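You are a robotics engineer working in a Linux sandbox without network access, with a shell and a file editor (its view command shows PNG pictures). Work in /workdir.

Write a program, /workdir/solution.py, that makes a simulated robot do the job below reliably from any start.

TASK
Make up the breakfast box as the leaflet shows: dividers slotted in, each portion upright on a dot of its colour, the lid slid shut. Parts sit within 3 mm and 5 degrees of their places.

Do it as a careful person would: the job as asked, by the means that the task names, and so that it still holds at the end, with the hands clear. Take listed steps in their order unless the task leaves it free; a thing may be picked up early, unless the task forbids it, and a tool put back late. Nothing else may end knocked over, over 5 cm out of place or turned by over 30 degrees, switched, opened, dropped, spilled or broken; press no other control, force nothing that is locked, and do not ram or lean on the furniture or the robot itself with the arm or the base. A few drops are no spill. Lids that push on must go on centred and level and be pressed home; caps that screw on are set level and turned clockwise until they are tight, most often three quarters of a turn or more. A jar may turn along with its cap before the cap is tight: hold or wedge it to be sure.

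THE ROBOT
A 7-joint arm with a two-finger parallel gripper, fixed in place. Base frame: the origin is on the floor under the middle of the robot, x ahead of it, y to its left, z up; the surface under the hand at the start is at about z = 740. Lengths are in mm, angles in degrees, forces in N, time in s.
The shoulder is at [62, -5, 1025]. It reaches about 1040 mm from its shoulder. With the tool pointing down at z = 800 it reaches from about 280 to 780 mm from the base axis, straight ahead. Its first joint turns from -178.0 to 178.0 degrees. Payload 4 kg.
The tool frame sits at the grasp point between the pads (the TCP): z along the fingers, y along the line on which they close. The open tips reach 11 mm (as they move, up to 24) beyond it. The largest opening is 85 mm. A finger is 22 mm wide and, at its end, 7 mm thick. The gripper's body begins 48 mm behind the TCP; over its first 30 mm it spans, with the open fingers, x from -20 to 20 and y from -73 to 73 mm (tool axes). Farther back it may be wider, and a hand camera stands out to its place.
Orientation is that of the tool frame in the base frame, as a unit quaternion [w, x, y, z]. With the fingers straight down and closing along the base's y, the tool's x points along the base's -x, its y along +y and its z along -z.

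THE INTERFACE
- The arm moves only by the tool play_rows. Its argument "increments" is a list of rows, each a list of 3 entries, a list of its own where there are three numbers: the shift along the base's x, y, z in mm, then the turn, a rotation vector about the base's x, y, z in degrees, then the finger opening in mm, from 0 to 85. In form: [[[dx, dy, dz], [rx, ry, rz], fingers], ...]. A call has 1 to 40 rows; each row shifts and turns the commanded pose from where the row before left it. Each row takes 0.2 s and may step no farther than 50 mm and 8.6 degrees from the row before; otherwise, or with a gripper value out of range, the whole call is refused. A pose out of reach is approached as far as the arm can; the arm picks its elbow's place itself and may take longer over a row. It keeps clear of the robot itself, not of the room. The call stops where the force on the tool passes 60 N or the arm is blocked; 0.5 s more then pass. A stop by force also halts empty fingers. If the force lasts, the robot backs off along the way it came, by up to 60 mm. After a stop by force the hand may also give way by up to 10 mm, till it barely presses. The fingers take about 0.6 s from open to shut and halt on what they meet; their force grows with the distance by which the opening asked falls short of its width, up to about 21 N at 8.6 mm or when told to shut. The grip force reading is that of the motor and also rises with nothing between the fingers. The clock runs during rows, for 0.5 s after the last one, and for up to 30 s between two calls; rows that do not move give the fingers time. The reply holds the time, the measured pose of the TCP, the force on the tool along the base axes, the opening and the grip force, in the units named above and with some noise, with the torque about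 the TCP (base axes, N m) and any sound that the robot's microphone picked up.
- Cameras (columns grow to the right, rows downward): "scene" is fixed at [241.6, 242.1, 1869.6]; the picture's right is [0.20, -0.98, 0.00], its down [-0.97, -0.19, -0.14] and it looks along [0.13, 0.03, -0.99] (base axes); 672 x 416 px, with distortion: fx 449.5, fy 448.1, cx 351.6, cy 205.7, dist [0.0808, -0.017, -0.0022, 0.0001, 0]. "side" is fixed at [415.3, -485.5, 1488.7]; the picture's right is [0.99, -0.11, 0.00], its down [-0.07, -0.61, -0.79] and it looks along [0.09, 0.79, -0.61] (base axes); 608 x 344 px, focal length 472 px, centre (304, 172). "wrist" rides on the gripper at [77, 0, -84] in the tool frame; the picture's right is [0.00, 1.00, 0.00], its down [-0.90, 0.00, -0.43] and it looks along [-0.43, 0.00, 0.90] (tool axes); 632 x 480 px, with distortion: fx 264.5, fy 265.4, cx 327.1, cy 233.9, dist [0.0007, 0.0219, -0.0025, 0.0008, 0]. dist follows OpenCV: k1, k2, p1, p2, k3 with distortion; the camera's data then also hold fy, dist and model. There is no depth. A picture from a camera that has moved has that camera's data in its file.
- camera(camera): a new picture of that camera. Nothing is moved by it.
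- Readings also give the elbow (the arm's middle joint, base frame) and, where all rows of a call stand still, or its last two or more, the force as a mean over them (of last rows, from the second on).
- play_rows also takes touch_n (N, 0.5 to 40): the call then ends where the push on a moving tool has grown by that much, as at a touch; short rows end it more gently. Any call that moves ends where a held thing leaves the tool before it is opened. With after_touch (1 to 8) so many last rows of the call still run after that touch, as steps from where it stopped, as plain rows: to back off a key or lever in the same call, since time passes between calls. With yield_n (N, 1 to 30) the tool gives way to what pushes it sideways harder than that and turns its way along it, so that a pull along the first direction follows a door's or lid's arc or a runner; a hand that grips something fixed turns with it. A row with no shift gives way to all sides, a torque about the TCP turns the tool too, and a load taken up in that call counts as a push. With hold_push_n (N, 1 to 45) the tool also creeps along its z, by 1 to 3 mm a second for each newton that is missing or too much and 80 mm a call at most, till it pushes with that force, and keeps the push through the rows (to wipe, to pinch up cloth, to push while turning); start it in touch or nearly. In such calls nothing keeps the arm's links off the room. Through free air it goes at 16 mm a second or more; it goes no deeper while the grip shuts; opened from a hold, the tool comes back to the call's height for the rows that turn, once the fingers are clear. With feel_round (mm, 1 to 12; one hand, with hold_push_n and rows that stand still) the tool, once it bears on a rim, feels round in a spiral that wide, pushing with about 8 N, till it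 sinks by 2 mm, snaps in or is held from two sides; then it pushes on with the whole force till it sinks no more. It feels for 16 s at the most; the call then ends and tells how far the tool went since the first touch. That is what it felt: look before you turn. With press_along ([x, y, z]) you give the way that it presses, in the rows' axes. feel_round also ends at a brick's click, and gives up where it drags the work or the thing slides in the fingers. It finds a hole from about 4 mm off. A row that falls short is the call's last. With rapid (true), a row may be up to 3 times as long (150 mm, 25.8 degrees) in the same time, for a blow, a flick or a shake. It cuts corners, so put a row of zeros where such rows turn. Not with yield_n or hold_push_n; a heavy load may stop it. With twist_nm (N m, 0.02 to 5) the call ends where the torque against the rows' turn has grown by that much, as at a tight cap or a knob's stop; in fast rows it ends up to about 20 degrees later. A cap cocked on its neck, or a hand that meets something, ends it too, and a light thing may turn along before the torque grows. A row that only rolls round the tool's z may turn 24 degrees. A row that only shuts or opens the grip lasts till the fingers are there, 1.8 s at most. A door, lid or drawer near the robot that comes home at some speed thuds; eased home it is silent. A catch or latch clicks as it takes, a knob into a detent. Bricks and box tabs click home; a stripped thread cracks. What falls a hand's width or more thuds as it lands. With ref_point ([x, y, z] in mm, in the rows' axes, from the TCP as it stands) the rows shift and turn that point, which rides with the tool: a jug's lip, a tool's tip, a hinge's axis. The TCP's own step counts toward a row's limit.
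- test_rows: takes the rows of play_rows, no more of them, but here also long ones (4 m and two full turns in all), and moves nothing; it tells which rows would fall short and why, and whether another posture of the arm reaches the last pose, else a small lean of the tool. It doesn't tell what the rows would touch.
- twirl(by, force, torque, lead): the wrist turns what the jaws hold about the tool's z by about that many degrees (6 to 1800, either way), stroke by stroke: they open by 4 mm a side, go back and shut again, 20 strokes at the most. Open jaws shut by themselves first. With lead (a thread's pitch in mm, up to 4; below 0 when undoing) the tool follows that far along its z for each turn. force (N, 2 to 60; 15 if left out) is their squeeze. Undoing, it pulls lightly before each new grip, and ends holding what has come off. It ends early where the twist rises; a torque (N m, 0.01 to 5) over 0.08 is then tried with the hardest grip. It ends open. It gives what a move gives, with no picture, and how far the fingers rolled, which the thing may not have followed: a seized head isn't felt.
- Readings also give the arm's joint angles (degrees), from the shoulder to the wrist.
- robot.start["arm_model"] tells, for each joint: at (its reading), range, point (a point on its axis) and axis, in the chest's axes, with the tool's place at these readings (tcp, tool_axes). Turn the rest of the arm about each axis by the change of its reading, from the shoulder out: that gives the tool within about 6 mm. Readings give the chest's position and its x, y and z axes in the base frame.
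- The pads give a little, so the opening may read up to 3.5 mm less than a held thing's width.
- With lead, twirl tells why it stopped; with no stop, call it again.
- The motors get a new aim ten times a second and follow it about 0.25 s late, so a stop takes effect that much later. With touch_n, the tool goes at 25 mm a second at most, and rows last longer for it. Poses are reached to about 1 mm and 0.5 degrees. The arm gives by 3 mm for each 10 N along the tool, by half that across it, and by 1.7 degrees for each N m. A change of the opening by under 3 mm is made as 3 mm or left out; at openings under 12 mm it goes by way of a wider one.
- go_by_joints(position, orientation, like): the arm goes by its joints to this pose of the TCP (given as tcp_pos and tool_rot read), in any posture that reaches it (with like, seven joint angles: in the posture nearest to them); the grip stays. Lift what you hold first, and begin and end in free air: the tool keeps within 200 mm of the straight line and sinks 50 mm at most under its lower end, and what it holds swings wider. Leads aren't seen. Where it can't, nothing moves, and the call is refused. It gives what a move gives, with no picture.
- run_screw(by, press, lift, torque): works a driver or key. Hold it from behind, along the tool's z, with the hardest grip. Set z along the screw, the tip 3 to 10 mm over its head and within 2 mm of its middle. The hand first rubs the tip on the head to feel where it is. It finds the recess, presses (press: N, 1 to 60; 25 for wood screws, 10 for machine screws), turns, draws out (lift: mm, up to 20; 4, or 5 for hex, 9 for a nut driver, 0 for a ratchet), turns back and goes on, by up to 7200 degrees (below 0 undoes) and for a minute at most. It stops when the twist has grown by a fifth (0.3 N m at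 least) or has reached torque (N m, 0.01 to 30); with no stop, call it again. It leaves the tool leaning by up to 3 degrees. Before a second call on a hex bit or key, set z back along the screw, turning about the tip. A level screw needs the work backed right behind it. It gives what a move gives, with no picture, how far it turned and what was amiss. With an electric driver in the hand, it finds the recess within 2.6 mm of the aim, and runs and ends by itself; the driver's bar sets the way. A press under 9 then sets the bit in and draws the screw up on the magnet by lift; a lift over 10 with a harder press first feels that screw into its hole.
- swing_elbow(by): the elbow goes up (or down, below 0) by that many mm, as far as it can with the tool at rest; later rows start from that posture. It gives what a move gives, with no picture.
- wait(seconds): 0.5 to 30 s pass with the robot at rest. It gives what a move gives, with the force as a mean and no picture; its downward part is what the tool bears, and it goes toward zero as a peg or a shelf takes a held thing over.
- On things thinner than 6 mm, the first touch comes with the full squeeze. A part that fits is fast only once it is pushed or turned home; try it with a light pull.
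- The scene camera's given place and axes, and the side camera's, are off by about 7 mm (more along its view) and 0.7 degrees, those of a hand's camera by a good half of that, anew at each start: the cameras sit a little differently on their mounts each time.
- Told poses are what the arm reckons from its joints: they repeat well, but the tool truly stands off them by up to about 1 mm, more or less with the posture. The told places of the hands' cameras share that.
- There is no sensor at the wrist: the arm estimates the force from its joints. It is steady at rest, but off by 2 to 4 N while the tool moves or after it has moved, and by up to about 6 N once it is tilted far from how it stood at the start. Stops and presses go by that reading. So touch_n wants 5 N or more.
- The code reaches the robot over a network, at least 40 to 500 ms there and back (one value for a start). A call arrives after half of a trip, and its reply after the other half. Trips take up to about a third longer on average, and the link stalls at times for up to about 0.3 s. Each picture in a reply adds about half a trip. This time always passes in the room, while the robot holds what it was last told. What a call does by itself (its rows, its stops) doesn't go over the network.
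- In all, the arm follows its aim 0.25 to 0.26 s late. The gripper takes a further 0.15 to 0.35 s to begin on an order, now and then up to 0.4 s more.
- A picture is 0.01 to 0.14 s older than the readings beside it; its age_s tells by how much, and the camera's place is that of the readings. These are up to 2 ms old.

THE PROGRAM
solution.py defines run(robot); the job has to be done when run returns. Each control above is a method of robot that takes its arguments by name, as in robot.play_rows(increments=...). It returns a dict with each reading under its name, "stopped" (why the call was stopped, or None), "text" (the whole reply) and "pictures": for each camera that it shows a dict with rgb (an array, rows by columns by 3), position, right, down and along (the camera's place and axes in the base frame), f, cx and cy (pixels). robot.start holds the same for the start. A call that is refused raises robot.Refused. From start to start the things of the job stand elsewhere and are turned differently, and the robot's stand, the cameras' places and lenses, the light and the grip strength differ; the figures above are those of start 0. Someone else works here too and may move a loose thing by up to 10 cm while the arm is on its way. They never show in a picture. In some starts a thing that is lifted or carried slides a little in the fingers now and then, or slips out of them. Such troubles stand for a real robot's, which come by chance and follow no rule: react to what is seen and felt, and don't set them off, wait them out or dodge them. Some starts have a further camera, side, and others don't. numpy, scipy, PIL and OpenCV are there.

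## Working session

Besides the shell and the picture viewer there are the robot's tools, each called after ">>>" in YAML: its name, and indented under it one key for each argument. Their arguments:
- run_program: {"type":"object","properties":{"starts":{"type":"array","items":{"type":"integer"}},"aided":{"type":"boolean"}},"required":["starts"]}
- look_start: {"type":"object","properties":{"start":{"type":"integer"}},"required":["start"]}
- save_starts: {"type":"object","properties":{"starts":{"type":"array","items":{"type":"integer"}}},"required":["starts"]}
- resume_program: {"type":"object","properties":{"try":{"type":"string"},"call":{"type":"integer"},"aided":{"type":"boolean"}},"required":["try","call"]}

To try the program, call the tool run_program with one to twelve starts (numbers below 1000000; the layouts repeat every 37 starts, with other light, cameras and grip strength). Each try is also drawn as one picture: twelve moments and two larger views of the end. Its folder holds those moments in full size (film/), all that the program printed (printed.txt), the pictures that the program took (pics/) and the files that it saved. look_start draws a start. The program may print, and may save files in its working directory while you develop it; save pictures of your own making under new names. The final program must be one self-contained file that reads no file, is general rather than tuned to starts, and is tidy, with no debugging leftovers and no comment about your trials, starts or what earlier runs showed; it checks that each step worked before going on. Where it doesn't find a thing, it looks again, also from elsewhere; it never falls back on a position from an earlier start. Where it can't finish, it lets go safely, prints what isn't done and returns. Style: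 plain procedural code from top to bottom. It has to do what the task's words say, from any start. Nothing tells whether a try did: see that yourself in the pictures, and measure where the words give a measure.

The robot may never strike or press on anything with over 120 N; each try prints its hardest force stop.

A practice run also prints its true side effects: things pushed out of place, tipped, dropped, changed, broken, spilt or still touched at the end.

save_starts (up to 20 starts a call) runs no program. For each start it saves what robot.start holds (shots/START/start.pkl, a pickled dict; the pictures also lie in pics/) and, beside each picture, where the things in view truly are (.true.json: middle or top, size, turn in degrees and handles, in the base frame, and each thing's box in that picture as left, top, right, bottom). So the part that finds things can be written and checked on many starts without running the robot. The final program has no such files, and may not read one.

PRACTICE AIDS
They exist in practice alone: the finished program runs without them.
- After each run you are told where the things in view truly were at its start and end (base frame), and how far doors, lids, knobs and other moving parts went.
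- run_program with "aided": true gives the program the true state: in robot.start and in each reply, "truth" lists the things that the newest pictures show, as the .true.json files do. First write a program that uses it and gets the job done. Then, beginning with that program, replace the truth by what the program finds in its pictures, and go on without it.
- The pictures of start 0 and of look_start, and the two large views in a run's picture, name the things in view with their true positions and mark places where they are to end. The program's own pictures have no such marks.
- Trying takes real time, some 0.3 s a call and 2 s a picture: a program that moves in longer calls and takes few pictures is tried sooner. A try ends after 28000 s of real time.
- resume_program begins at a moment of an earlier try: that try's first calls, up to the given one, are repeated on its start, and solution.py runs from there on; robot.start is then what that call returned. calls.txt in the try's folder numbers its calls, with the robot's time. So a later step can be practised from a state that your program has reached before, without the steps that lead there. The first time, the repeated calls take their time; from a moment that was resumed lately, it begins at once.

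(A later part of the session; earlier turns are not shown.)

```bash
cd /workdir && cat src/60_portion_sight.py
```

```text
# ------------------------------------------------------ seeing the portions

def stand(centre, axis):
    """A portion's pose: its z runs from the foot to the top, its y is level."""
    across = unit(np.cross(Z, axis)) if abs(axis[2]) < 0.9999 else Y
    across = unit(across - axis * (across @ axis))
    return pose(centre, np.array([np.cross(across, axis), across, axis]).T)


def lowest(colour, at):
    radius, height = PORTIONS[colour]
    rise = abs(at.R[2, 2])
    return at.p[2] - rise * height / 2 - math.sqrt(max(0.0, 1 - rise ** 2)) * radius


def portion_outline(colour, at, eye):
    """A portion's rims and the two lines that bound its side; only those in view point outward."""
    radius, height = PORTIONS[colour]
    eye = local(at, eye)
    parts = []
    for end, rounding in zip((1, -1), ROUNDING[colour in JARS]):
        points, tangents, outward = ring_outline(Z * end * (height / 2 - rounding), radius - rounding, 32)
        over_face, over_side = end * eye[2] - height / 2, outward @ eye - radius
        bounds = (over_face > 0) != (over_side > 0)
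        normals = unit(np.where(bounds[:, None], outward * abs(over_face) + Z * end * np.abs(over_side)[:, None],
                                outward + Z * end))
        shown = bounds | ((over_side > 0) & (end > 0))
        parts.append((points + rounding * normals, tangents, normals * shown[:, None]))
    reach = math.hypot(*eye[:2])
    for side in (1, -1):
        outward = level(heading(eye) + side * math.degrees(math.acos(min(radius / reach, 1.0))))
        parts.append(line_outline(radius * outward - Z * (height / 2 - 4), radius * outward + Z * (height / 2 - 1),
                                  outward * (reach > 2 * radius), 4.0))
    return moved_outline(at, joined(parts))


def label_outline(colour, at, eye):
    """The two edges of a jar's label; only the parts that face the eye point outward."""
    points, tangents, outward = ring_outline(np.zeros(3), PORTIONS[colour][0], 32)
    shown = np.sum(outward * unit(local(at, eye) - points), axis=1) > 0.25
    return moved_outline(at, joined([(points + Z * height, tangents, np.outer(shown, Z * np.sign(height)))
                                     for height in LABEL_EDGES]))


def fit_portion(views, colour, at, spread, reaches, usable=in_sight):
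    """Fit a portion to the edges in the views; spread is for its shift in the frame's and its turn in its own axes."""
    def posed(x):
        return nudged(shifted(at, x[:3]), [0, 0, 0, x[3], x[4], 0])

    x, share = fit_outline(sights_of(views, lambda x, eye: portion_outline(colour, posed(x), eye), usable),
                           spread, reaches)
    return posed(x), share


def colour_scores(views, colour, centres, axes):
    """How well portions with these centres and axes cover their colour, and no more than that."""
    radius, height = PORTIONS[colour]
    middle = centres.mean(axis=0)
    patch = grid((-45, -45), (46, 46), 3.0, 0.0).reshape(-1, 3)
    total, weight = np.zeros(len(centres)), np.full(len(centres), 10.0)
    for view in views:
        frame = stand(middle, unit(view.camera.p - middle))
        seen = in_sight(view, place(frame, patch))
        if seen.mean() < 0.3:
            continue
        maps, uv = colour_maps(view), project(view, place(frame, patch[seen]))
        own = sample(maps[colour], uv)
        merit = own - 0.6 * (sample(maps["mat"], uv) + sample(maps["wood"], uv))
        if colour in JARS:
            merit += 0.5 * sample(maps["white"], uv)
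        facing = axes @ frame.R
        along = unit(facing[:, :2] + [1e-6, 0])
        offset = np.float32(patch[seen][None, :, :2] - local(frame, centres)[:, None, :2])
        length = np.abs(offset[..., 0] * along[:, :1] + offset[..., 1] * along[:, 1:])
        width = np.abs(offset[..., 1] * along[:, :1] - offset[..., 0] * along[:, 1:])
        outside = np.maximum(width - radius, length - np.hypot(facing[:, :1], facing[:, 1:2]) * height / 2
                             - np.abs(facing[:, 2:]) * np.sqrt(np.maximum(radius ** 2 - width ** 2, 0)))
        cover = np.clip(0.5 - outside / 3, 0, 1)
        total += cover @ merit - (np.clip(3.0 - outside / 3, 0, 1) - cover) @ own
        weight += cover.sum(axis=1)
    return total / weight


def colour_score(views, colour, at):
    return float(colour_scores(views, colour, at.p[None], at.R[None, :, 2])[0])


def colour_shares(views, at):
    """How much of a portion at this pose shows each colour."""
    inner = place(at, np.vstack([ring_outline(Z * height, 13.0, 12)[0] for height in (-14, 0, 12, 19)]))
    pixels = [(colour_maps(view), project(view, inner[in_sight(view, inner)])) for view in views]
    return {colour: float(np.mean(np.concatenate([sample(maps[colour], uv) for maps, uv in pixels] + [[0.0]])))
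            for colour in PORTIONS}


def rested(views, colour, at, grounds, usable=in_sight):
    """Fit a portion again as it must rest on the nearest ground: upright, on its side or leaning; with a score."""
    lean = angle_between(at.R[:, 2] * np.sign(at.R[2, 2]), Z)
    axis, freedom = (([0, 0, 1], [0.01, 0.01]) if lean < 12 else ([1, 1, 0], [5, 0.01]) if lean > 80
                     else ([1, 1, 1], [4, 4]))
    at = stand(at.p, unit(at.R[:, 2] * axis))
    gap = min((ground - lowest(colour, at) for ground in grounds), key=abs)
    at, share = fit_portion(views, colour, shifted(at, Z * gap), [3, 3, 0.01, *freedom], (4, 3, 2), usable)
    return colour_score(views, colour, at) + share - 0.05 * all(axis), stand(at.p, at.R[:, 2])


def portion_near(views, colour, spot):
    """A score and the pose of a portion of about this colour near a spot, standing or lying."""
    radius, height = PORTIONS[colour]
    guesses = []
    for axes, rise in (([Z], height / 2), ([level(angle) for angle in range(0, 180, 20)], radius)):
        centres = np.vstack([grid(spot[:2] - 12, spot[:2] + 13, 4.0, ground + rise).reshape(-1, 3)
                             for ground in (MAT, TABLE)])
        centres, axes = np.repeat(centres, len(axes), axis=0), np.tile(axes, (len(centres), 1))
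        scores = colour_scores(views, colour, centres, axes)
        best = scores.argmax()
        if scores[best] > -0.1:
            at, share = fit_portion(views, colour, stand(centres[best], axes[best]), [5, 5, 3, 8, 8], (6, 4, 2, 2))
            afloat = max(0.0, lowest(colour, at) - 5, TABLE - 5 - lowest(colour, at))
            guesses.append((colour_score(views, colour, at) + share - afloat / 10, stand(at.p, at.R[:, 2])))
    return max(guesses, key=lambda guess: guess[0], default=(0.0, None))


def best_rest(views, colour, at):
    """The best of the ways in which a portion may rest near this pose, also aslant on the mat's edge; with a score."""
    height = PORTIONS[colour][1]
    guesses = [rested(views, colour, way, [ground]) for way in (at, turned_over(at)) for ground in (MAT, TABLE)]
    if abs(at.R[2, 2]) > 0.7:
        top = (at.p + at.R[:, 2] * np.sign(at.R[2, 2]) * height / 2) * [1, 1, 0] + Z * (TABLE + height + 3.5)
        for axis in (turn(17.0 * level(angle)) @ Z for angle in range(0, 360, 45)):
            leaning = fit_portion(views, colour, stand(top - axis * height / 2, axis), [5, 5, 3, 8, 8], (6, 4, 2))[0]
            guesses.append(rested(views, colour, leaning, (MAT, TABLE)))
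    return max(guesses, key=lambda guess: guess[0])


def spot_portions(views, colours, taken):
    """A pose or None for each portion in this list of colours, leaving out the solids that are taken."""
    points = grid((-480, -275), (640, 125), 4.0, 20.0)
    free = np.all([distance_to(solid, points) > 8 for solid in taken], axis=0)
    guesses = []
    for colour in dict.fromkeys(colours):
        cover = cv2.blur(mean_plan(views, lambda view: colour_maps(view)[colour], points), (7, 7))
        cover = (cover - 0.7 * cv2.blur(cover, (21, 21))) * free
        for spot in peaks(cover, points, colours.count(colour) + 2, 30.0, max(0.06, 0.35 * cover.max())):
            near = [view for view in views if in_sight(view, points[spot][None])[0]]
            score, at = portion_near(near, colour, points[spot])
            guesses.append((score * min(1.0, 0.4 + 0.3 * len(near)), at, near))
    things = []
    for score, at, near in sorted(guesses, key=lambda guess: -guess[0]):
        if score > 0.55 and all(np.linalg.norm(at.p - other.p) > 30 for _, other, _ in things):
            things.append((score, at, near))
    shares = [colour_shares(near, at) for _, at, near in things]
    merit = np.array([[score * math.sqrt(share[colour]) for (score, _, _), share in zip(things, shares)]
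                      for colour in colours])
    poses = [None] * len(colours)
    for row, column in zip(*linear_sum_assignment(merit, maximize=True)):
        if merit[row, column] > 0.25:
            _, at, near = things[column]
            at = fit_portion(near, colours[row], at, [3, 3, 3, 8, 8], (3, 2))[0]
            poses[row] = rested(near, colours[row], at, (MAT, TABLE))[1]
    return poses


def lettering(views, colour, at, end, usable):
    """The contrast of fine detail on one end's face (1 top, -1 foot) in each view that shows it."""
    face = place(at, grid((-12, -12), (12.1, 12.1), 0.8, end * PORTIONS[colour][1] / 2))
    inner = np.linalg.norm(face - face.mean(axis=(0, 1)), axis=-1) < 11
    contrasts = []
    for view in views:
        if unit(view.camera.p - at.p) @ at.R[:, 2] * end > 0.45 and usable(view, face[inner]).all():
            tone = np.log(sample(view.rgb, project(view, face))[..., :2] + 6).mean(axis=-1)
            detail = cv2.GaussianBlur(tone, (0, 0), 0.7) - cv2.GaussianBlur(tone, (0, 0), 2.5)
            contrasts.append(float(detail[inner].std()))
    return contrasts


def label_height(views, colour, at, usable):
    """How far the label on a portion's side lies from its middle toward its top; 0 if no view shows it."""
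    heights = np.arange(-16.0, 16.1, 0.5)
    ink = np.zeros(len(heights))
    for view in views:
        eye = local(at, view.camera.p)
        arc = [PORTIONS[colour][0] * level(heading(eye) + angle) for angle in np.arange(-50, 50.1, 2.0)]
        side = place(at, arc + heights[:, None, None] * Z)
        seen = usable(view, side).all(axis=0)
        if abs(unit(eye)[2]) < 0.9 and seen.sum() > 20:
            light = shade(sample(view.rgb, project(view, side[:, seen])))[..., 0]
            ink += (np.percentile(light, 70, axis=1) if colour in JARS
                    else np.abs(light - gaussian_filter1d(light, 3.0, axis=1)).mean(axis=1))
    ink = np.maximum(ink - np.percentile(ink, [15, 90]).mean(), 0)
    return float(ink @ heights / (ink.sum() + 1e-9))


def unpacked():
    """The portions that are not yet on their dots, in the leaflet's order."""
    return [index for index in range(len(COLOURS)) if index not in bench.packed]


def portion_solids(but=None):
    return [can(bench.portions[index], *PORTIONS[COLOURS[index]]) for index in unpacked()
            if bench.portions[index] and index != but]


def furnishings():
    """The racks and the loose lid."""
    return bench.racks + lid_solids(bench.loose_lid)


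def on_bare_ground(at):
    return not in_box(at) and all(distance_to(solid, [*at.p[:2], solid.pose.p[2]]) > 22 for solid in furnishings())


def survey():
    """Find the portions that are not yet packed, looking farther round while one is missing."""
    views = []
    for spots in ([(300, -140), (440, -150), (450, 0), (320, 0)], [(520, -70), (230, -60), (370, -70), (180, -200)]):
        views += [look_at((x, y, 15), 330.0, 90.0 if x < 400 else 60.0, 25.0) for x, y in spots]
        found = spot_portions(views, [COLOURS[index] for index in unpacked()], [box_block()])
        for index, at in zip(unpacked(), found):
            bench.portions[index] = at
        if all(found):
            return


def portion_in(view, colour):
    """How likely each pixel shows a portion of this colour, or its label or shaded side, which have no woody tint."""
    maps, walnut = colour_maps(view), walnut_in(view)
    _, red, yellow = np.moveaxis(shade(cv2.GaussianBlur(view.rgb, (0, 0), 1.3) * arm.gain), -1, 0)
    odd = np.max([np.abs(red - 0.035 - 0.3 * yellow) / 0.03 - 1.4, (0.2 - yellow) / 0.08, (yellow - 0.9) / 0.1], axis=0)
    odd = np.clip(odd, 0, 1)
    own = odd * (walnut if colour == "brown" else maps[colour])
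    beside = cv2.dilate(cv2.blur(own, (5, 5)), np.ones((25, 25)))
    foreign = sum(maps[other] for other in ("mat", "red", "orange", "purple", "yellow", "green") if other != colour)
    return np.clip(own + np.clip(3 * beside - 0.3, 0, 1) * odd * (1 - walnut) * (1 - foreign), 0, 1)


def resting_guesses(clues, colour, spot, solids):
    """Poses near a spot in which a portion lies on what is under it: the best for each slant, the likeliest first."""
    shape = can(None, *PORTIONS[colour])
    core = surface_of(can(None, shape.half[0] - 3, 2 * shape.half[2] - 6))[0]
    plan = grid(spot[:2] - 60, spot[:2] + 60.5, 1.0, 0.0)
    relief = np.max([np.where(distance_to(solid, plan + Z * solid.pose.p[2]) < 1, solid.pose.p[2] + solid.half[2], MAT)
                     for solid in solids], axis=0)
    shifts = grid((-28, -28), (29, 29), 3.5, 0.0).reshape(-1, 3)
    axes = [Z] + [level(angle) for angle in range(0, 180, 15)]
    axes += [turn(lean * level(angle)) @ Z for lean in (24, 45, 66) for angle in range(0, 360, 30)]
    guesses = []
    for R in (stand(spot, axis).R for axis in axes):
        points = core @ R.T + shifts[:, None]
        column, row = np.int32(points[..., :2] + 60.5).transpose(2, 0, 1)
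        centres = spot * [1, 1, 0] + shifts + np.outer(np.max(relief[row, column] - points[..., 2], axis=1) + 3, Z)
        scores = hunt_scores(clues, shape, centres, Rotation.from_matrix([R] * len(centres)), solids)
        guesses.append((scores.max(), pose(centres[scores.argmax()], R)))
    return [at for _, at in sorted(guesses, key=lambda guess: -guess[0])]


def fit_stray(clues, colour, at, solids):
    """Fit a portion that lies anyhow near a pose, taking it as upright or level where that fits nearly as well."""
    views, fits = [clue.view for clue in clues], []
    guesses = resting_guesses(clues, colour, at.p, solids)
    standing = [shifted(guess, 4 * shift) for guess in guesses if guess.R[2, 2] == 1 for shift in (X, Y, -X, -Y)]
    for guess in [at] + guesses[:8] + [guess for guess in guesses[8:] if guess.R[2, 2] == 0][:3] + standing:
        upright, lying = guess.R[2, 2] == 1, guess.R[2, 2] == 0
        spread = [4, 4, 1.5, 0.01 if upright else 8, 0.01 if upright or lying else 8]
        for start in (guess, turned_over(guess)):
            seen, share = fit_portion(views, colour, start, spread, (6, 4, 2, 2), seen_past(solids))
            body = can(seen, *PORTIONS[colour])
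            gap = min(distance_to(solid, place(seen, surface_of(body)[0])).min() for solid in solids)
            merit = share + hunt_score(clues, body, solids) + 0.09 * (upright or lying) + 0.03 * min(gap + 1, 0.0)
            fits.append((merit, stand(seen.p, seen.R[:, 2]), share))
    return max(fits, key=lambda fit: fit[0])[1:]


def surroundings(index):
    """The known solids that may be taken for a portion by their tint, and the others."""
    leaflet = block(ORIGIN, (0, 200, 150), (500, 210, 330))
    alike = dot_solids(COLOURS) + box_solids()[4:] + portion_solids(index) + bench.racks + furnishings()[3:] + [leaflet]
    return alike, box_walls() + [box_floor(), furnishings()[2]]


def find_stray(index):
    """Measure a portion that may lie in the box or on other things; returns the views."""
    track_box()
    colour, last = COLOURS[index], bench.portions[index] or bench.box
    alike, others = surroundings(index)
    likeness = functools.partial(portion_in, colour=colour)
    best = 0.42, None, []
    for at, clues in sightings(can(last, *PORTIONS[colour]), likeness, last.p, alike, others, 0.04):
        at, share = fit_stray(clues, colour, at, alike + others)
        debug("stray", at.p, share, angle_between(at.R[:, 2], Z))
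        if share > best[0]:
            best = share, at, [clue.view for clue in clues]
        if share > (0.46 if in_box(at) else 0.58):
            break
    _, at, views = best
    if not at:
        raise Trouble(f"the {colour} portion was not found")
    sunk = bench.box.p[2] - lowest(colour, at)
    bench.portions[index] = shifted(at, Z * sunk * (in_box(at) and abs(sunk) < 3))
    return views


def inspect(index):
    """Measure a portion and its neighbours from close by; returns the views."""
    spot = bench.portions[index].p
    views = views_round(spot, 215.0, 60.0)
    for other in unpacked():
        at, colour = bench.portions[other], COLOURS[other]
        if at and np.linalg.norm(at.p - spot) < 90 and on_bare_ground(at):
            score, seen = portion_near(views, colour, at.p)
            if score < 0.9: debug("inspect", other, score, seen and seen.p - at.p)
            if score < 0.55:
                raise Trouble(f"the {colour} portion is no longer where it was")
            _, seen = best_rest(views, colour, seen) if other == index else rested(views, colour, seen, (MAT, TABLE))
            bench.portions[other] = seen if seen.R[:, 2] @ at.R[:, 2] > 0 else turned_over(seen)
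    return views


def turned_over(at):
    return stand(at.p, -at.R[:, 2])


def find_top(index, views):
    """Tell a portion's top from its foot, unless it stands as it was found.

    The label on its side lies nearer to the foot, and only the top is lettered.
    """
    at, colour = bench.portions[index], COLOURS[index]
    if abs(at.R[2, 2]) < 0.5:
        away = at.R[:, 2] * np.sign(at.R[:, 2] @ (level(outward_yaw(at.p)) + 0.3 * X))
        views = views + [look_at(at.p - 70 * away, 200.0, heading(away), 40.0)]
    elif colour not in bench.handled:
        bench.portions[index] = at if at.R[2, 2] > 0 else turned_over(at)
        return
    usable = seen_past(obstacles(index))
    faces = [end * np.clip(2.5 * math.log(contrast / PLAIN + 1e-3), -1, 1)
             for end in (1, -1) for contrast in lettering(views, colour, at, end, usable)]
    debug("top", np.round(faces, 1), label_height(views, colour, at, usable))
    if 2 * sum(faces) / (len(faces) + 0.5) < label_height(views, colour, at, usable):
        bench.portions[index] = turned_over(at)
```

```bash
cd /workdir && cat src/70_portions.py; cat final.py build.sh dev/rec.py dev/ed.py
```

```text
# ------------------------------------------------------ packing the portions

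def in_box(at):
    return distance_to(box_block(), [*at.p[:2], RIM / 2]) < 0


def portion_grips(colour, depth=9.0, offsets=(0.0,)):
    """Ways to hold a portion, the fingertips this far past its axis and off to the side: the tool's pose on it, the width held."""
    radius, height = PORTIONS[colour]
    pad = np.array([(x, 0, tip_reach(2 * radius) - back) for x in range(-11, 12) for back in range(20)])
    grips = []
    for slant, offset in itertools.product(range(-180, 180, 5), offsets):
        R = tool_down(0.0, slant)
        along = -R[2, 2] * abs(R[2, 2]) * (36.5 - height / 2)
        grip = pose(Z * along + R @ [offset, 0, depth - tip_reach(2 * radius)], R)
        x, _, z = np.abs(place(grip, pad)).T
        if np.any((x < 2.5) & (z < height / 2 - 2)):
            grips.append((grip, 2 * radius))
    for roll in (90, -90):
        R = turn(X * roll) @ tool_down(0.0)
        grips.append((pose(R[:, 2] * (1.3 * depth - 6.7 - tip_reach(height)), R), height))
    return grips


def best_hold(colour, at, grip, opening, solids, least=0.3, skew=0.2):
    """The best tool pose for this grip on a portion, turned any way about its axis, or None."""
    holds = []
    for spin in range(0, 360, 15):
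        tool = chain(nudged(at, [0, 0, 0, 0, 0, spin]), grip)
        tilt = angle_between(tool.R[:, 2], -Z)
        if tilt < 62 and abs(tool.R[2, 1]) < skew and reachable(tool):
            room = min(clearance(shifted(tool, Z * up), opening - less, solids, min(MAT, lowest(colour, at)) - 1)
                       for up, less in ((0.0, 0), (14.0, 0), (32.0, 0), (1.0, 10)))
            merit = min(room, 6.0) + 0.08 * min(reach_margin(tool), 15.0) - 0.02 * tilt
            holds += [SimpleNamespace(tool=tool, opening=opening, room=room, merit=merit)] * (room > least)
    return max(holds, key=lambda hold: hold.merit, default=None)


def obstacles(but):
    return box_solids() + furnishings() + portion_solids(but)


def picks_of(index, at):
    """The ways to take a portion from this pose, as (grip, width, hold); shallow grips only where room is short."""
    colour, solids = COLOURS[index], obstacles(index)
    height = PORTIONS[colour][1]
    tight = [(depth, offsets, 2.5, 0.45) for offsets in ((0.0,), (-13.0, -7.0, 7.0, 13.0)) for depth in (9.0, 2.0, -3.0)]
    picks = []
    for depth, offsets, slack, skew in [(9.0, (0.0,), 5.0, 0.2)] + tight * (not on_bare_ground(at)):
        for grip, width in portion_grips(colour, depth, offsets):
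            hold = best_hold(colour, at, grip, width + (5.0 if width == height else slack), solids, skew=skew)
            picks += [(grip, width, hold)] * bool(hold)
        if any(hold.room > 0.7 for _, _, hold in picks):
            break
    return picks


def best_plan(index, picks, targets):
    """The best way to take a portion and set it down at one of these poses, or None."""
    solids, plans = obstacles(index), []
    for target, (grip, width, pick) in itertools.product(targets, picks):
        put = best_hold(COLOURS[index], target, grip, width + RELEASE, solids)
        if put:
            plans.append(SimpleNamespace(index=index, pick=pick, width=width, target=target,
                                         merit=pick.merit + 2 * put.merit))
    return max(plans, key=lambda plan: plan.merit, default=None)


def free_spots():
    """Bare places on the mat, first those on the portions' side of the box."""
    for x, y in ((310, -100), (-280, -150)):
        views = [look_at((x + more, y, 0), 330.0, 90.0, 20.0) for more in (-40, 40)]
        points = grid((x - 150, y - 170), (x + 170, y + 190), 4.0, MAT)
        bare = np.max([np.prod(plan_view(view, colour_maps(view)["mat"], points), axis=0) for view in views], axis=0)
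        room = 4.0 * cv2.distanceTransform(np.pad(np.uint8(cv2.blur(bare, (3, 3)) > 0.4), 1), cv2.DIST_L2, 5)[1:-1, 1:-1]
        for solid in obstacles(None):
            room = np.minimum(room, distance_to(solid, points + Z * 20))
        for spot in peaks(room, points, 3, 50.0, 52.0):
            yield points[spot]


def plan_aside(index, spot, picks):
    """A way to set a portion down on a bare spot: upright, or lying so that it can be stood up next, or anyhow."""
    colour = COLOURS[index]
    radius, height = PORTIONS[colour]
    plan = best_plan(index, picks, [stand(spot + Z * height / 2, Z)])
    if plan:
        return plan
    lying = [stand(spot + Z * radius, level(angle)) for angle in range(0, 360, 20)]
    slanted = [(grip, width) for grip, width in portion_grips(colour) if 0.6 < -grip.R[2, 2] < 0.72]
    handy = [at for at in lying if any(best_hold(colour, at, grip, width + 16, obstacles(index)) for grip, width in slanted)]
    return (best_plan(index, picks[::2], handy) or best_plan(index, picks, handy)
            or best_plan(index, picks[::2], lying) or best_plan(index, picks, [stand(spot + Z * height / 2, -Z)]))


def plan_move(index):
    """The next move for a portion: to its dot if it is due, else aside and upright, else a neighbour away; or None."""
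    here = bench.portions[index]
    picks = picks_of(index, here)
    plan = best_plan(index, picks, [dot_place(index)] * (index == unpacked()[0]))
    if plan:
        return plan
    others = [other for other in unpacked() if other > index and bench.portions[other] and not in_box(here)
              and np.linalg.norm(bench.portions[other].p - here.p) < 90]
    for mover in [index] + sorted(others, key=lambda other: np.linalg.norm(bench.portions[other].p - here.p)):
        picks = picks if mover == index else picks_of(mover, bench.portions[mover])
        for spot in free_spots() if picks else ():
            plan = plan_aside(mover, spot, picks)
            if plan:
                return plan
    return None


def tips_at(point, yaw, opening):
    """The tool with its fingertips down to this point, leaning outward no more than the arm's reach asks for."""
    turns = [turn(lean * level(outward_yaw(point) - 90)) @ tool_down(yaw) for lean in range(0, 26, 5)]
    tools = [pose(point - R[:, 2] * tip_reach(opening) + Z * (np.abs(R[2, :2]) @ [8, opening / 2 + 9]), R) for R in turns]
    return next((tool for tool in tools if reachable(tool)), None)


def roll_portion(index, shift):
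    """Roll a portion by this much under the shut fingertips."""
    colour, at = COLOURS[index], bench.portions[index]
    crest = at.p + Z * (at.p[2] - lowest(colour, at)) - shift / 2
    tool = tips_at(crest, outward_yaw(crest) + wrap(heading(shift) - outward_yaw(crest), 180.0), 0.0)
    debug("roll", shift)
    if not tool or not in_box(at):
        raise Trouble(f"there is no way to take the {colour} portion")
    travel(shifted(tool, Z * 40), opening=0.0)
    lower(shifted(tool, -Z * 8), 20.0, 5.0)
    pressed = shifted(arm.aim, -Z * 2.5)
    move(pressed, shifted(pressed, 1.8 * shift), step=2.0)
    move(shifted(arm.aim, Z * 12), step=2.0)
    free_hand()


def work_free(index):
    """Bring a portion that lies in a cell nearer to its middle; True once it lies from corner to corner.

    Only then can the fingers get down beside it. Their tips turn it, standing astride it.
    """
    colour, at, solids = COLOURS[index], bench.portions[index], obstacles(index)
    radius, ahead = PORTIONS[colour][0], heading(at.R[:, 2])
    middle = min(place(bench.box, DOTS), key=lambda dot: np.linalg.norm(dot - at.p))
    opening, ways = round(2 * math.sqrt(radius ** 2 - (ASTRIDE - radius) ** 2) + 2), []
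    for corner in (45, -45) if at.p[2] < radius + 3 and abs(at.R[2, 2]) < 0.2 and in_box(at) else ():
        swing = wrap(heading(bench.box.R[:, 0]) + corner - ahead, 180.0)
        goal = stand(middle + Z * radius, level(ahead + swing))
        for yaw in (ahead, ahead + 180) if picks_of(index, goal) else ():
            turned = tips_at(middle + Z * ASTRIDE, yaw + swing + 4 * np.sign(swing), opening)
            for across, along in itertools.product((middle - at.p) @ at.R[:, 1] + np.arange(-6, 7), (-5, 0, 5)):
                fork = tips_at([*at.p[:2], middle[2] + ASTRIDE] + across * at.R[:, 1] + along * level(ahead), yaw, opening)
                if fork and turned:
                    merit = min(clearance(fork, opening, solids), 1.5) - np.abs([across, along, swing]) @ [0.08, 0.03, 0.01]
                    ways.append((merit, across, fork, turned, goal))
    if not ways:
        roll_portion(index, 8 * unit((middle - at.p) * [1, 1, 0]))
        return False
    _, across, fork, turned, goal = max(ways, key=lambda way: way[0])
    debug("fork", _, across, clearance(fork, opening, solids), angle_between(fork.R[:, 2], -Z), arm.reading["time"])
    if abs(across) > 3.8:
        roll_portion(index, across * at.R[:, 1])
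        return False
    travel(shifted(fork, Z * 45), opening=opening)
    reach_down(fork, 38.0, f"{colour} portion")
    move(pose(turned.p, fork.R), turned, step=2.0, swivel=3.0)
    debug("turned", arm.at.p - turned.p, arm.force)
    free_hand()
    bench.portions[index] = goal
    return True


def take_portion(plan):
    colour, at = COLOURS[plan.index], bench.portions[plan.index]
    grip = chain(inverse(at), plan.pick.tool)
    travel(shifted(plan.pick.tool, Z * 70), opening=85.0)
    view = look()
    if in_box(at):
        inside = chain(inverse(bench.box), at)
        track_box(view)
        at = chain(bench.box, inside)
    lying = abs(at.R[2, 2]) < 0.5
    seen, share = fit_portion([view], colour, at, [2, 2, 0.2, 2 if lying else 0.2, 0.2], (8, 4, 2),
                              seen_past(obstacles(plan.index), -3.0))
    if share < 0.55 or plan.pick.room < 3 or np.linalg.norm(seen.p - at.p) > 2.5: debug("hover", share, colour_score([view], colour, seen), seen.p - at.p, "room", plan.pick.room, "tilt", angle_between(plan.pick.tool.R[:, 2], -Z))
    if share < 0.4 or np.linalg.norm(seen.p - at.p) > 5:
        raise Trouble(f"the {colour} portion is no longer where it was")
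    tool = chain(seen, grip)
    if in_box(at) and clearance(tool, plan.pick.opening, obstacles(plan.index)) < 0.3:
        tool = chain(at, grip)
    set_fingers(plan.pick.opening + np.clip(plan.pick.room - 1, 0.0, 12.0))
    reach_down(tool, 38.0, f"{colour} portion")
    bench.handled.add(colour)
    grasp(f"{colour} portion", can(inverse(grip), *PORTIONS[colour]), plan.width, plan.width - 10)
    move(shifted(tool, Z * 25), step=6.0)


def measure_held_portion(colour, view):
    """Fit the held portion. It may have slid down between the pads, or sit askew in them."""
    def fitted(start, spread, reaches, doubt):
        def slid(x):
            return pose(start.p + x[:3], turn([x[3], x[4], 0]) @ start.R)

        def outline(x, eye):
            return joined([part(colour, chain(view.tool, slid(x)), eye) for part in parts])

        x, share = fit_outline(sights_of([view], outline), spread, reaches)
        return share - doubt, slid(x)

    parts = [portion_outline, label_outline] if colour in JARS else [portion_outline]
    fits = [fitted(arm.held.pose, [0.8, 0.5, 0.3, 0.1, 0.2], (6, 4, 3, 2), 0.0)]
    fits += [fitted(shifted(arm.held.pose, -drop * tool.R[2]), [0.8, 0.5, 0.3, 0.1, 0.5], (4, 3, 2), 0.12)
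             for tool in (view.tool, arm.held.origin) for drop in (3.0, 6.0, 9.0)]
    axis = arm.held.pose.R[:, 2]
    if max(share for share, _ in fits) < 0.55 and abs(unit(arm.mount.p - arm.held.pose.p) @ axis) < 0.9:
        skews = [turn(15.0 * level(angle)) for angle in range(0, 360, 45)]
        askew = [fitted(chain(pose(Z * 12 - R @ Z * 12, R), arm.held.pose), [3, 1.5, 3, 4, 6], (8, 5, 3, 2), 0.2)
                 for R in skews]
        fits += [(share, held) for share, held in askew if angle_between(held.R[:, 2], axis) > 8]
    share, held = max(fits, key=lambda fit: fit[0])
    debug_held(view, chain(view.tool, held), share)
    if share < 0.25:
        raise Trouble(f"the {colour} portion is not seen in the hand")
    arm.held.pose = held


def put_portion(plan):
    colour, packing = COLOURS[plan.index], in_box(plan.target)
    measure_held_portion(colour, look())
    put = best_hold(colour, plan.target, inverse(arm.held.pose), plan.width + RELEASE, obstacles(plan.index), -2.0)
    if not put:
        raise Trouble(f"the {colour} portion lies badly in the hand")
    spun = chain(inverse(plan.target), chain(put.tool, arm.held.pose))
    travel(shifted(put.tool, Z * 75))
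    view = look()
    measure_held_portion(colour, view)
    if packing:
        track_box(view)
    target = chain(dot_place(plan.index) if packing else plan.target, spun)
    tool = tool_for(target)
    travel(shifted(tool, Z * 75))
    if not lower(shifted(tool, Z * 4), 38.0, 8.0):
        settle()
        debug_set = arm.at.p - tool.p
        move(shifted(tool, (arm.aim.p - arm.at.p) * [1, 1, 0] - Z), step=2.5, touch_n=8.0)
    if (arm.at.p - tool.p)[2] > 12:
        raise Trouble(f"the {colour} portion met something on its way down")
    settle()
    if np.linalg.norm((arm.at.p - tool.p)[:2]) > 0.7 or abs((arm.at.p - tool.p)[2]) > 1.5: debug("set", arm.at.p - tool.p, arm.force)
    release(plan.width + RELEASE - arm.held.width)
    bench.portions[plan.index] = target


def fit_on_dot(views, index):
    """A packed portion's pose, upright somewhere in its cell, or None if it does not stand there top up."""
    colour, dot = COLOURS[index], dot_place(index)
    usable = seen_past([solid for solid in box_solids() if distance_to(solid, dot.p) > 0])
    fits = []
    for shift in [0 * X] + [8 * level(angle) for angle in range(0, 360, 45)]:
        at, share = fit_portion(views, colour, shifted(dot, shift), [3, 3, 0.01, 0.01, 0.01], (6, 4, 2, 2), usable)
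        fits.append((share + 0.5 * colour_shares(views, at)[colour] - 0.01 * np.linalg.norm(at.p - dot.p), share, at))
    _, share, at = max(fits, key=lambda fit: fit[0])
    contrast = max(lettering(views, colour, at, 1, usable), default=0.0)
    if share < 0.6 or np.linalg.norm(at.p - dot.p) > 1.5 or contrast < 0.04: debug("check", share, colour_shares(views, at)[colour], local(dot, at.p), contrast * 10)
    return at if share > 0.45 and contrast > PLAIN else None


def miss_from_dot(index, view):
    """Measure in this view how far a portion in the box stands from its dot; in doubt, from all round."""
    track_box(view)
    views, dot = [view], dot_place(index)
    for again in (True, False):
        at = fit_on_dot(views, index)
        miss = np.linalg.norm(at.p - dot.p) if at else np.inf
        if miss < 2.3 or not again:
            bench.portions[index] = at or dot
            return miss
        views += views_round(dot.p, 200.0, 40.0)


def next_portion(index):
    """The portion to move next, measured: this one, unless a later one has fallen into the box."""
    if not bench.portions[index]:
        survey()
        for other in unpacked()[1:]:
            if not bench.portions[other] and COLOURS[other] in bench.handled:
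                find_stray(other)
    index = max([index] + [other for other in unpacked() if bench.portions[other] and in_box(bench.portions[other])])
    at = bench.portions[index]
    find_top(index, inspect(index) if at and on_bare_ground(at) else find_stray(index))
    debug_truth(index)
    return index


def pack(index):
    """Move portions until this one stands on its dot."""
    miss = np.inf
    try:
        for _ in range(8):
            mover = index if miss < 6 else next_portion(index)
            plan, miss = plan_move(mover), np.inf
            if not plan and work_free(mover):
                plan = plan_move(mover)
            if not plan:
                continue
            take_portion(plan)
            put_portion(plan)
            if in_box(plan.target):
                free_hand()
                miss = miss_from_dot(index, look())
                if miss < 2.3 or (miss < 3 and not best_plan(index, picks_of(index, bench.portions[index]), [dot_place(index)])):
                    bench.packed.add(index)
                    return
        raise Trouble(f"the {COLOURS[index]} portion is not yet on its dot")
    except Trouble:
        bench.portions[index] = None
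        raise


def check_portions():
    """See that the portions still stand on their dots, and pack anew any that does not."""
    for column in range(5):
        view = look_at(place(bench.box, [DOTS[column, 0], 0, 44]), 180.0, 90.0, 20.0)
        for index in bench.packed & {column, column + 5}:
            miss = miss_from_dot(index, view)
            if miss > 1.8: debug("final", index, miss)
            if miss > 2.8:
                bench.packed.remove(index)
    for index in unpacked():
        pack(index)


import glob,re,ast,builtins,sys
text=''.join(open(f).read() for f in sorted(glob.glob('src/*.py')))
out=[]
for line in text.split('\n'):
    s=line.strip()
    if re.match(r'debug\w*\(',s) or re.match(r'if .*: debug\w*\(',s) or s.startswith('debug_set') or s=='old = bench.box':
        continue
    out.append(line)
text='\n'.join(out).rstrip()+'\n'
assert 'debug' not in text
open('solution.py','w').write(text)
tree=ast.parse(text)
names=[n.id for n in ast.walk(tree) if isinstance(n,ast.Name) and isinstance(n.ctx,ast.Load)]
for n in tree.body:
    if isinstance(n,ast.FunctionDef):
        if n.name not in names and n.name!='run': print('unused function',n.name)
        loads={m.id for m in ast.walk(n) if isinstance(m,ast.Name) and isinstance(m.ctx,ast.Load)}
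        stores={m.id for m in ast.walk(n) if isinstance(m,ast.Name) and isinstance(m.ctx,ast.Store)}|{a.arg for a in n.args.args}
        for u in stores-loads-{'_'}: print('unused',n.name,u)
    if isinstance(n,ast.Assign):
        for m in ast.walk(n):
            if isinstance(m,ast.Name) and isinstance(m.ctx,ast.Store) and m.id not in names: print('unused global',m.id)
defined={m.id for m in ast.walk(tree) if isinstance(m,ast.Name) and isinstance(m.ctx,ast.Store)}|{m.name for m in ast.walk(tree) if isinstance(m,(ast.FunctionDef,ast.ClassDef,ast.ExceptHandler))}|{m.arg for m in ast.walk(tree) if isinstance(m,ast.arg)}|{(m.asname or m.name) for m in ast.walk(tree) if isinstance(m,ast.alias)}
print('undefined',set(names)-defined-set(dir(builtins)))
print('lines',len(out),'long',[(i+1,len(l)) for i,l in enumerate(out) if len(l)>120])
#!/bin/sh
# concatenates the source parts (and optionally a dev file that overrides run) into solution.py
cd /workdir; cat src/*.py $@ > solution.py; python3 -m py_compile solution.py
import pickle, time
np.set_printoptions(precision=1, suppress=True, linewidth=200)
LOG=[]
_make_view=make_view
TRUTH=[None]
import builtins
DBG=open('debug.txt','w')
def dprint(*a,**k): builtins.print(*a,file=DBG,flush=True,**k)
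def print(*a):
    dprint(*a)
    if "dropped" not in str(a): builtins.print(LABEL[0],*a)
class Spy:
    def __init__(s,r):
        s.n=0
        for k,p in r.start['pictures'].items(): p['_n']=k
        s.r=r; s.start=r.start; s.Refused=r.Refused; TRUTH[0]=r.start.get('truth')
    def __getattr__(s,k):
        def f(**a):
            o=getattr(s.r,k)(**a)
            if k=='camera':
                o['pictures'][a['camera']]['_n']=s.n; s.n+=1
            if o.get('truth'): TRUTH[0]=o['truth']
            if o.get('stopped'): dprint('   STOP',LABEL[0],o['time'],k,o['stopped'][:60],np.round(chain(arm.base,pose(o['tcp_pos'],np.eye(3))).p))
            if 'sound' in o.get('text','').lower(): dprint('   SOUND',LABEL[0],[l[:60] for l in o['text'].split('\n') if 'sound' in l.lower()])
            return o
        return f
LABEL=['']
def make_view(picture,on_hand):
    v=_make_view(picture,on_hand)
    import sys
    fr=sys._getframe(1); names=[]
    while fr and len(names)<5: names.append(fr.f_code.co_name); fr=fr.f_back
    LOG.append(dict(label=LABEL[0],callers=names,n=picture['_n'],joints=arm.reading['joint angles'],lid=bench.lid,told=v.told,on_hand=on_hand,width=v.width,focal=v.focal,centre=v.centre,dist=v.dist,truth=TRUTH[0],box=getattr(bench,'box',None),base=arm.base,held=arm.held and SimpleNamespace(**vars(arm.held)),portions=list(bench.portions),packed=set(bench.packed),dividers=bench.dividers,time=arm.reading['time']))
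    return v
def dump():
    pickle.dump(dict(views=LOG,arm={k:v for k,v in vars(arm).items() if k not in('robot','reading')},bench=vars(bench)),open('views.pkl','wb'))
def true_pose(t):
    return chain(arm.base,pose(t['centre'],turn(Z*t['yaw'])))
def debug(*a,**k):
    dprint(LABEL[0],*[round(float(x),2) if isinstance(x,(float,np.floating)) else (x[:40] if isinstance(x,str) else x) for x in a],**k)
def truths(word):
    return [(true_pose(t),t) for t in TRUTH[0] or [] if word in t['name']]
NAMES={'stra':'red','marm':'orange','plum':'purple','nut ':'brown','bisc':'yellow','gree':'green','grou':'black','crea':'white','suga':'pink'}
def debug_truth(i):
    if not TRUTH[0]: return
    at=bench.portions[i]; c=[(np.linalg.norm(true_pose(t).p-at.p),true_pose(t).p,t['tilt']) for t in TRUTH[0] or [] if NAMES.get(t['name'][:4])==COLOURS[i]]
    if c: _,p,t=min(c,key=lambda a:a[0])
    if c and (np.linalg.norm(at.p-p)>2 or t or at.R[2,2]<0.99): debug('at',at.p,'err',at.p-p,'tilt',angle_between(at.R[:,2],Z),t)

def report():
    if not TRUTH[0]: return
    D=[p for p,t in truths('divider')]
    if len(D)<5: return
    c=np.mean([d.p for d in D],0)*[1,1,0]; S=sorted((d.p for d in D[1:]),key=lambda p:p[0]); B=pose(c,turn(Z*heading(3*(S[3]-S[0])+S[2]-S[1])))
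    out=[]
    for p,t in truths(''):
        q=local(B,p.p)
        if NAMES.get(t['name'][:4]): e=min((q-d for d in DOTS),key=np.linalg.norm); out.append(f"{t['name'][:4]} {e[0]:.1f},{e[1]:.1f}"+(f" TILT {t['tilt']}" if t['tilt'] else ''))
        if 'lid' in t['name']: out.append(f'lid {q}')
    dprint('box',c,round(heading(B.R[:,0]),1),'; '.join(out))

def debug_held(view,seen,share):
    was=chain(view.tool,arm.held.pose); d=(seen.p-was.p)@view.tool.R; r=turn_of(seen.R@was.R.T)@view.tool.R
    c=[(np.linalg.norm(true_pose(t).p-seen.p),t) for t in TRUTH[0] or []]; e=None
    if c and 'lid' not in arm.held.name: t=min(c,key=lambda a:a[0])[1]; e=(true_pose(t).p-seen.p)@view.tool.R
    if share<0.5 or np.linalg.norm(d)>2 or np.linalg.norm(r)>1.2 or (e is not None and np.linalg.norm(e)>3): debug('held',arm.held.name[:6],share,d,r,'true-seen',e)
_attempt=attempt
def attempt(step,*a):
    LABEL[0]=step.__name__[0]+''.join(map(str,a)) if a else step.__name__[:4]
    if step.__name__ in SKIP: return True
    return _attempt(step,*a)
SKIP=[]
_run=run
def run(robot):
    try:
        _run(Spy(robot)); report()
        dprint('box at',bench.box.p,round(heading(bench.box.R[:,0]),1),'cpu',round(time.process_time()))
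    finally: dump()
def debug_lag(error):
    if not arm.reading['stopped'] and (np.linalg.norm(error.p)>4 or np.linalg.norm(turn_of(error.R))>2): debug('lag',arm.reading['time'],error.p,turn_of(error.R),arm.force)
def debug_astray(at):
    c=[(np.linalg.norm(p.p-at.p),p,t) for p,t in truths('divider')]
    if c: _,p,t=min(c,key=lambda a:a[0]); debug('astray',at.p,'err',at.p-p.p,'tilt',angle_between(at.R[:,2],Z),t['tilt'],'top',heading(at.R[:,2]))
_push=push
def push(tool,shift): debug('push',tool.p,shift,'lean',angle_between(tool.R[:,2],-Z)); return _push(tool,shift)
import glob
def rep(old,new,count=1):
    hits=[f for f in sorted(glob.glob('/workdir/src/*.py')) if old in open(f).read()]
    assert len(hits)==1,(hits,old)
    s=open(hits[0]).read(); assert s.count(old)==count,(s.count(old),old)
    open(hits[0],'w').write(s.replace(old,new))
def fn(name,new):
    for f in sorted(glob.glob('/workdir/src/*.py')):
        s=open(f).read()
        if f'\ndef {name}(' in s:
            i=s.index(f'\ndef {name}(')+1; j=s.find('\n\n\n',i); j=len(s.rstrip()) if j<0 else j
            open(f,'w').write(s[:i]+new.strip()+s[j:]); return
    assert 0,name
```

```bash
cd /workdir && ls; ls runs 2>/dev/null | tail -30; grep -h "slipped" -r --include=printed.txt . | sed 's/^[a-z0-9]* Trouble/Trouble/' | sort | uniq -c | sort -rn | head -20
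```

```text
__pycache__
build.sh
dev
final.py
mont.py
pics
runs
shots
show.sh
solution.py
src
src_bak1
src_bak2
src_bak3
src_bak4
src_bak5
src_bak6
start0
stats_.py
v
048_start6
048_start95
049_start51
049_start56
049_start95
050_start51
050_start56
051_start105
051_start95
052_start1001
052_start1002
052_start1003
052_start1004
052_start1005
052_start1006
052_start1007
052_start1008
052_start1009
052_start1010
053_start1002
053_start1003
053_start1004
056_start1011
056_start1012
056_start1013
056_start1014
056_start1015
056_start1016
056_start1017
056_start1018
     10 Trouble: the divider slipped out of the fingers
      3 Trouble the black portion slipped out of the fingers
      2 Trouble: the red portion slipped out of the fingers
      2 Trouble: the purple portion slipped out of the fingers
      2 Trouble: the green portion slipped out of the fingers
      2 Trouble the green portion slipped out of the fingers
      1 Trouble: the yellow portion slipped out of the fingers
      1 Trouble: the white portion slipped out of the fingers
      1 Trouble: the black portion slipped out of the fingers
      1 <run_path>.Trouble: the divider slipped out of the fingers
      1     raise Trouble(f"the {name} slipped out of the fingers")
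```

```bash
cd /workdir && cat mkresume.py 2>/dev/null || cat dev/mkresume.py; cat dev/lidonly.py; cat dev/pdrops.py; cat show.sh; cat dev/pm.py dev/lib.py
```

```text
"""python3 dev/mkresume.py RUN TIME: writes dev/_state.py with the program's state at that robot time"""
import sys,pickle,glob,base64
run,t=sys.argv[1],float(sys.argv[2])
d=pickle.load(open(glob.glob(f'/workdir/runs/{run}*')[0]+'/views.pkl','rb'))
v=[v for v in d['views'] if v['time']<=t][-1]
a={k:d['arm'][k] for k in ('base','shoulder','camera_error','gain','mount')}; a['mounts']=[a['mount']]*30; a['held']=v['held']
b=dict(d['bench'],astray=None,racked=[],box=v['box'],portions=v['portions'],packed=v['packed'],dividers=v['dividers'],lid=v['lid'])
open('/workdir/dev/_state.py','w').write(f'''
import base64
def restore(robot,held=False):
    robot.start.setdefault('pictures',{{}})
    a,b=pickle.loads(base64.b64decode({base64.b64encode(pickle.dumps((a,b)))!r}))
    vars(arm).update(a); arm.shunned=[]; vars(bench).update(b); arm.robot=Spy(robot); note(robot.start); arm.aim=arm.at; arm.opening=arm.width
    if not held: arm.held=None
    else: arm.opening=max(0.0,arm.width-10)
''')
print(v['label'],v['callers'],v['time'],v['held'] and v['held'].name)
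SKIP+=['slot_divider','pack']
SKIP+=['shut_lid']
_put_portion=put_portion; DROPPED=set(); RNG=[]
def put_portion(plan):
    if not RNG: RNG.append(np.random.default_rng(int(abs(arm.camera_error[0])*1e5)))
    if in_box(plan.target) and plan.index not in DROPPED and plan.index in WHICH:
        DROPPED.add(plan.index)
        put=best_hold(COLOURS[plan.index], plan.target, inverse(arm.held.pose), plan.width + RELEASE, obstacles(plan.index), -2.0)
        goal=shifted(put.tool,Z*(TRAVEL-put.tool.p[2])); up=shifted(arm.aim,Z*(TRAVEL-arm.aim.p[2])); move(up)
        rows=rows_to(goal,arm.aim,arm.opening,40.0,8.0); P=up.p+np.cumsum([r[0] for r in rows],axis=0)
        ks=[k for k in range(len(rows)) if in_box(pose(P[min(k+3,len(rows)-1)],np.eye(3)))]
        k=RNG[0].choice(ks[:max(1,len(ks)-3)]); arm.held=None; w=plan.width+8
        dprint('--- drop',plan.index,k,len(rows),arm.reading['time'])
        play([(s,t,w if n>=k else g) for n,(s,t,g) in enumerate(rows)]); set_fingers(w)
        raise Trouble('dropped')
    return _put_portion(plan)
_take_portion=take_portion
def take_portion(plan):
    at=bench.portions[plan.index]
    if not on_bare_ground(at): debug('take',plan.width,'room',plan.pick.room,'tilt',angle_between(plan.pick.tool.R[:,2],-Z),'tip',place(plan.pick.tool,Z*22)-at.p,'to',plan.target.p,arm.reading['time'])
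    _take_portion(plan)
_att=attempt
def attempt(step,*a):
    LABEL[0]=step.__name__[0]+''.join(map(str,a)) if a else step.__name__[:4]
    if step is not pack: return _att(step,*a)
    arm.shunned=[]
    for _ in range(4):
        try: step(*a); return True
        except Trouble as t: print('Trouble',t)
        try: free_hand()
        except Trouble as t: print('Trouble',t); free_hand()
    return False
def debug_truth(i):
    at=bench.portions[i]; c=[(np.linalg.norm(true_pose(t).p-at.p),true_pose(t).p,t['tilt']) for t in TRUTH[0] or [] if NAMES.get(t['name'][:4])==COLOURS[i]]
    if c: _,p,t=min(c,key=lambda a:a[0])
    if c and (np.linalg.norm(at.p-p)>2 or not on_bare_ground(at)): debug('at',at.p,'err',at.p-p,'tilt',angle_between(at.R[:,2],Z),t,'head',heading(at.R[:,2]))
WHICH=(3,5,6,7,9)
#!/bin/bash
# show.sh RUN [extra grep -v pattern]
grep -v "^s[0-4] \(hover\|check\)\|top \[\|far \|near \|Trouble dropped${2:+\\|$2}" runs/$1/debug.txt | cut -c1-140 | sed 's/play_rows stopped in row//; s/the force on the tool changed by as much/touch/; s/  */ /g'
import sys,cv2,numpy as np
run=sys.argv[1]; cols=int(sys.argv[2]); ims=[]
for n in sys.argv[3:]:
    im=cv2.imread(f'runs/{run}/pics/{int(n):03d}_wrist.png'); cv2.putText(im,n,(5,20),0,0.7,(0,255,0),2); ims.append(im)
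while len(ims)%cols: ims.append(ims[0]*0)
cv2.imwrite('v/a.png',np.vstack([np.hstack(ims[i:i+cols]) for i in range(0,len(ims),cols)]))
import glob, sys, pickle, json, os
sys.path.append('/workdir'); from mont import mont
for f in sorted(glob.glob('/workdir/src/*.py')): exec(compile(open(f).read(), f, 'exec'))
np.set_printoptions(precision=2, suppress=True, linewidth=170)
def shot(s):
    d=pickle.load(open(f'/workdir/shots/{s}/start.pkl','rb'))
    start_arm(SimpleNamespace(start=d))
    things=json.load(open(f'/workdir/shots/{s}/pics/000_scene.true.json'))['things']
    ld=things[0]; A=turn(Z*ld['yaw'])
    return d, things, pose(np.array(ld['centre'])*[1,1,0]+A@[0,98,755],A)
def bgr(a): return np.clip(a,0,255).astype(np.uint8)[:,:,::-1].copy()
def load(run,keep=lambda v:True):
    """views of a recorded run, in its final bench frame; each with .label .callers .truth .box"""
    folder=glob.glob(f'/workdir/runs/{run}*')[0]; d=pickle.load(open(folder+'/views.pkl','rb'))
    files=sorted((f for f in glob.glob(folder+'/pics/*.png') if not os.path.basename(f).startswith('000_')),key=lambda f:int(os.path.basename(f).split('_')[0]))
    arm.shunned=[]; vars(arm).update(d["arm"]); vars(bench).update(d['bench'])
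    out=[]
    for l in d['views']:
        v=SimpleNamespace(maps=None,**l); 
        if 'rgb' in l: v.rgb=cv2.imdecode(np.frombuffer(l['rgb'],np.uint8),1).astype(np.float32)
        else:
            v.file=f"{folder}/pics/000_{l['n']}.png" if isinstance(l['n'],str) else files[l['n']]
            v.rgb=cv2.imread(v.file)[:,:,::-1].astype(np.float32) if keep(v) else None
        out.append(aimed(v,arm.camera_error))
    return out
def true_pose(t): return chain(arm.base,pose(t['centre'],turn(Z*t['yaw'])))
def draw(im,view,pts,col=(0,255,0),sc=1):
    for u,w in project(view,pts).reshape(-1,2):
        if abs(u)<2000 and abs(w)<2000: cv2.circle(im,(int(((u+.5)*sc-.5)*16),int(((w+.5)*sc-.5)*16)),10,col,-1,cv2.LINE_AA,4)
    return im
RUNS=('009_start17','009_start6')+tuple('010_start'+r for r in ('31','23','15','34','33','7','19','26'))
NAMES={'stra':'red','marm':'orange','plum':'purple','nut ':'brown','bisc':'yellow','gree':'green','grou':'black','crea':'white','suga':'pink'}
def true_portions(truth):
    out=[]
    for t in truth:
        if t['name'][:4] in NAMES:
            P=true_pose(t); a=Z
            if t['tilt']>60: a=P.R[:,1]*np.sign(P.R[0,1])
            elif t['tilt']>5: a=turn(Y*t['tilt'])@Z
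            out.append((NAMES[t['name'][:4]],P.p,a,t['size'][0]/2,t['size'][2],t['tilt']))
    return out
def white_gain(V):
    b=bench.box; bench.box=pose(np.zeros(3),np.eye(3)); balance_colours([v for v in V if v.label[:3]=='cal']); bench.box=b; return arm.gain
def debug(*a,**k): print(*[round(float(x),2) if isinstance(x,(float,np.floating)) else x for x in a])
def debug_truth(i): pass
def debug_held(*a): pass
def debug_lag(*a): pass
def debug_astray(*a): pass
```

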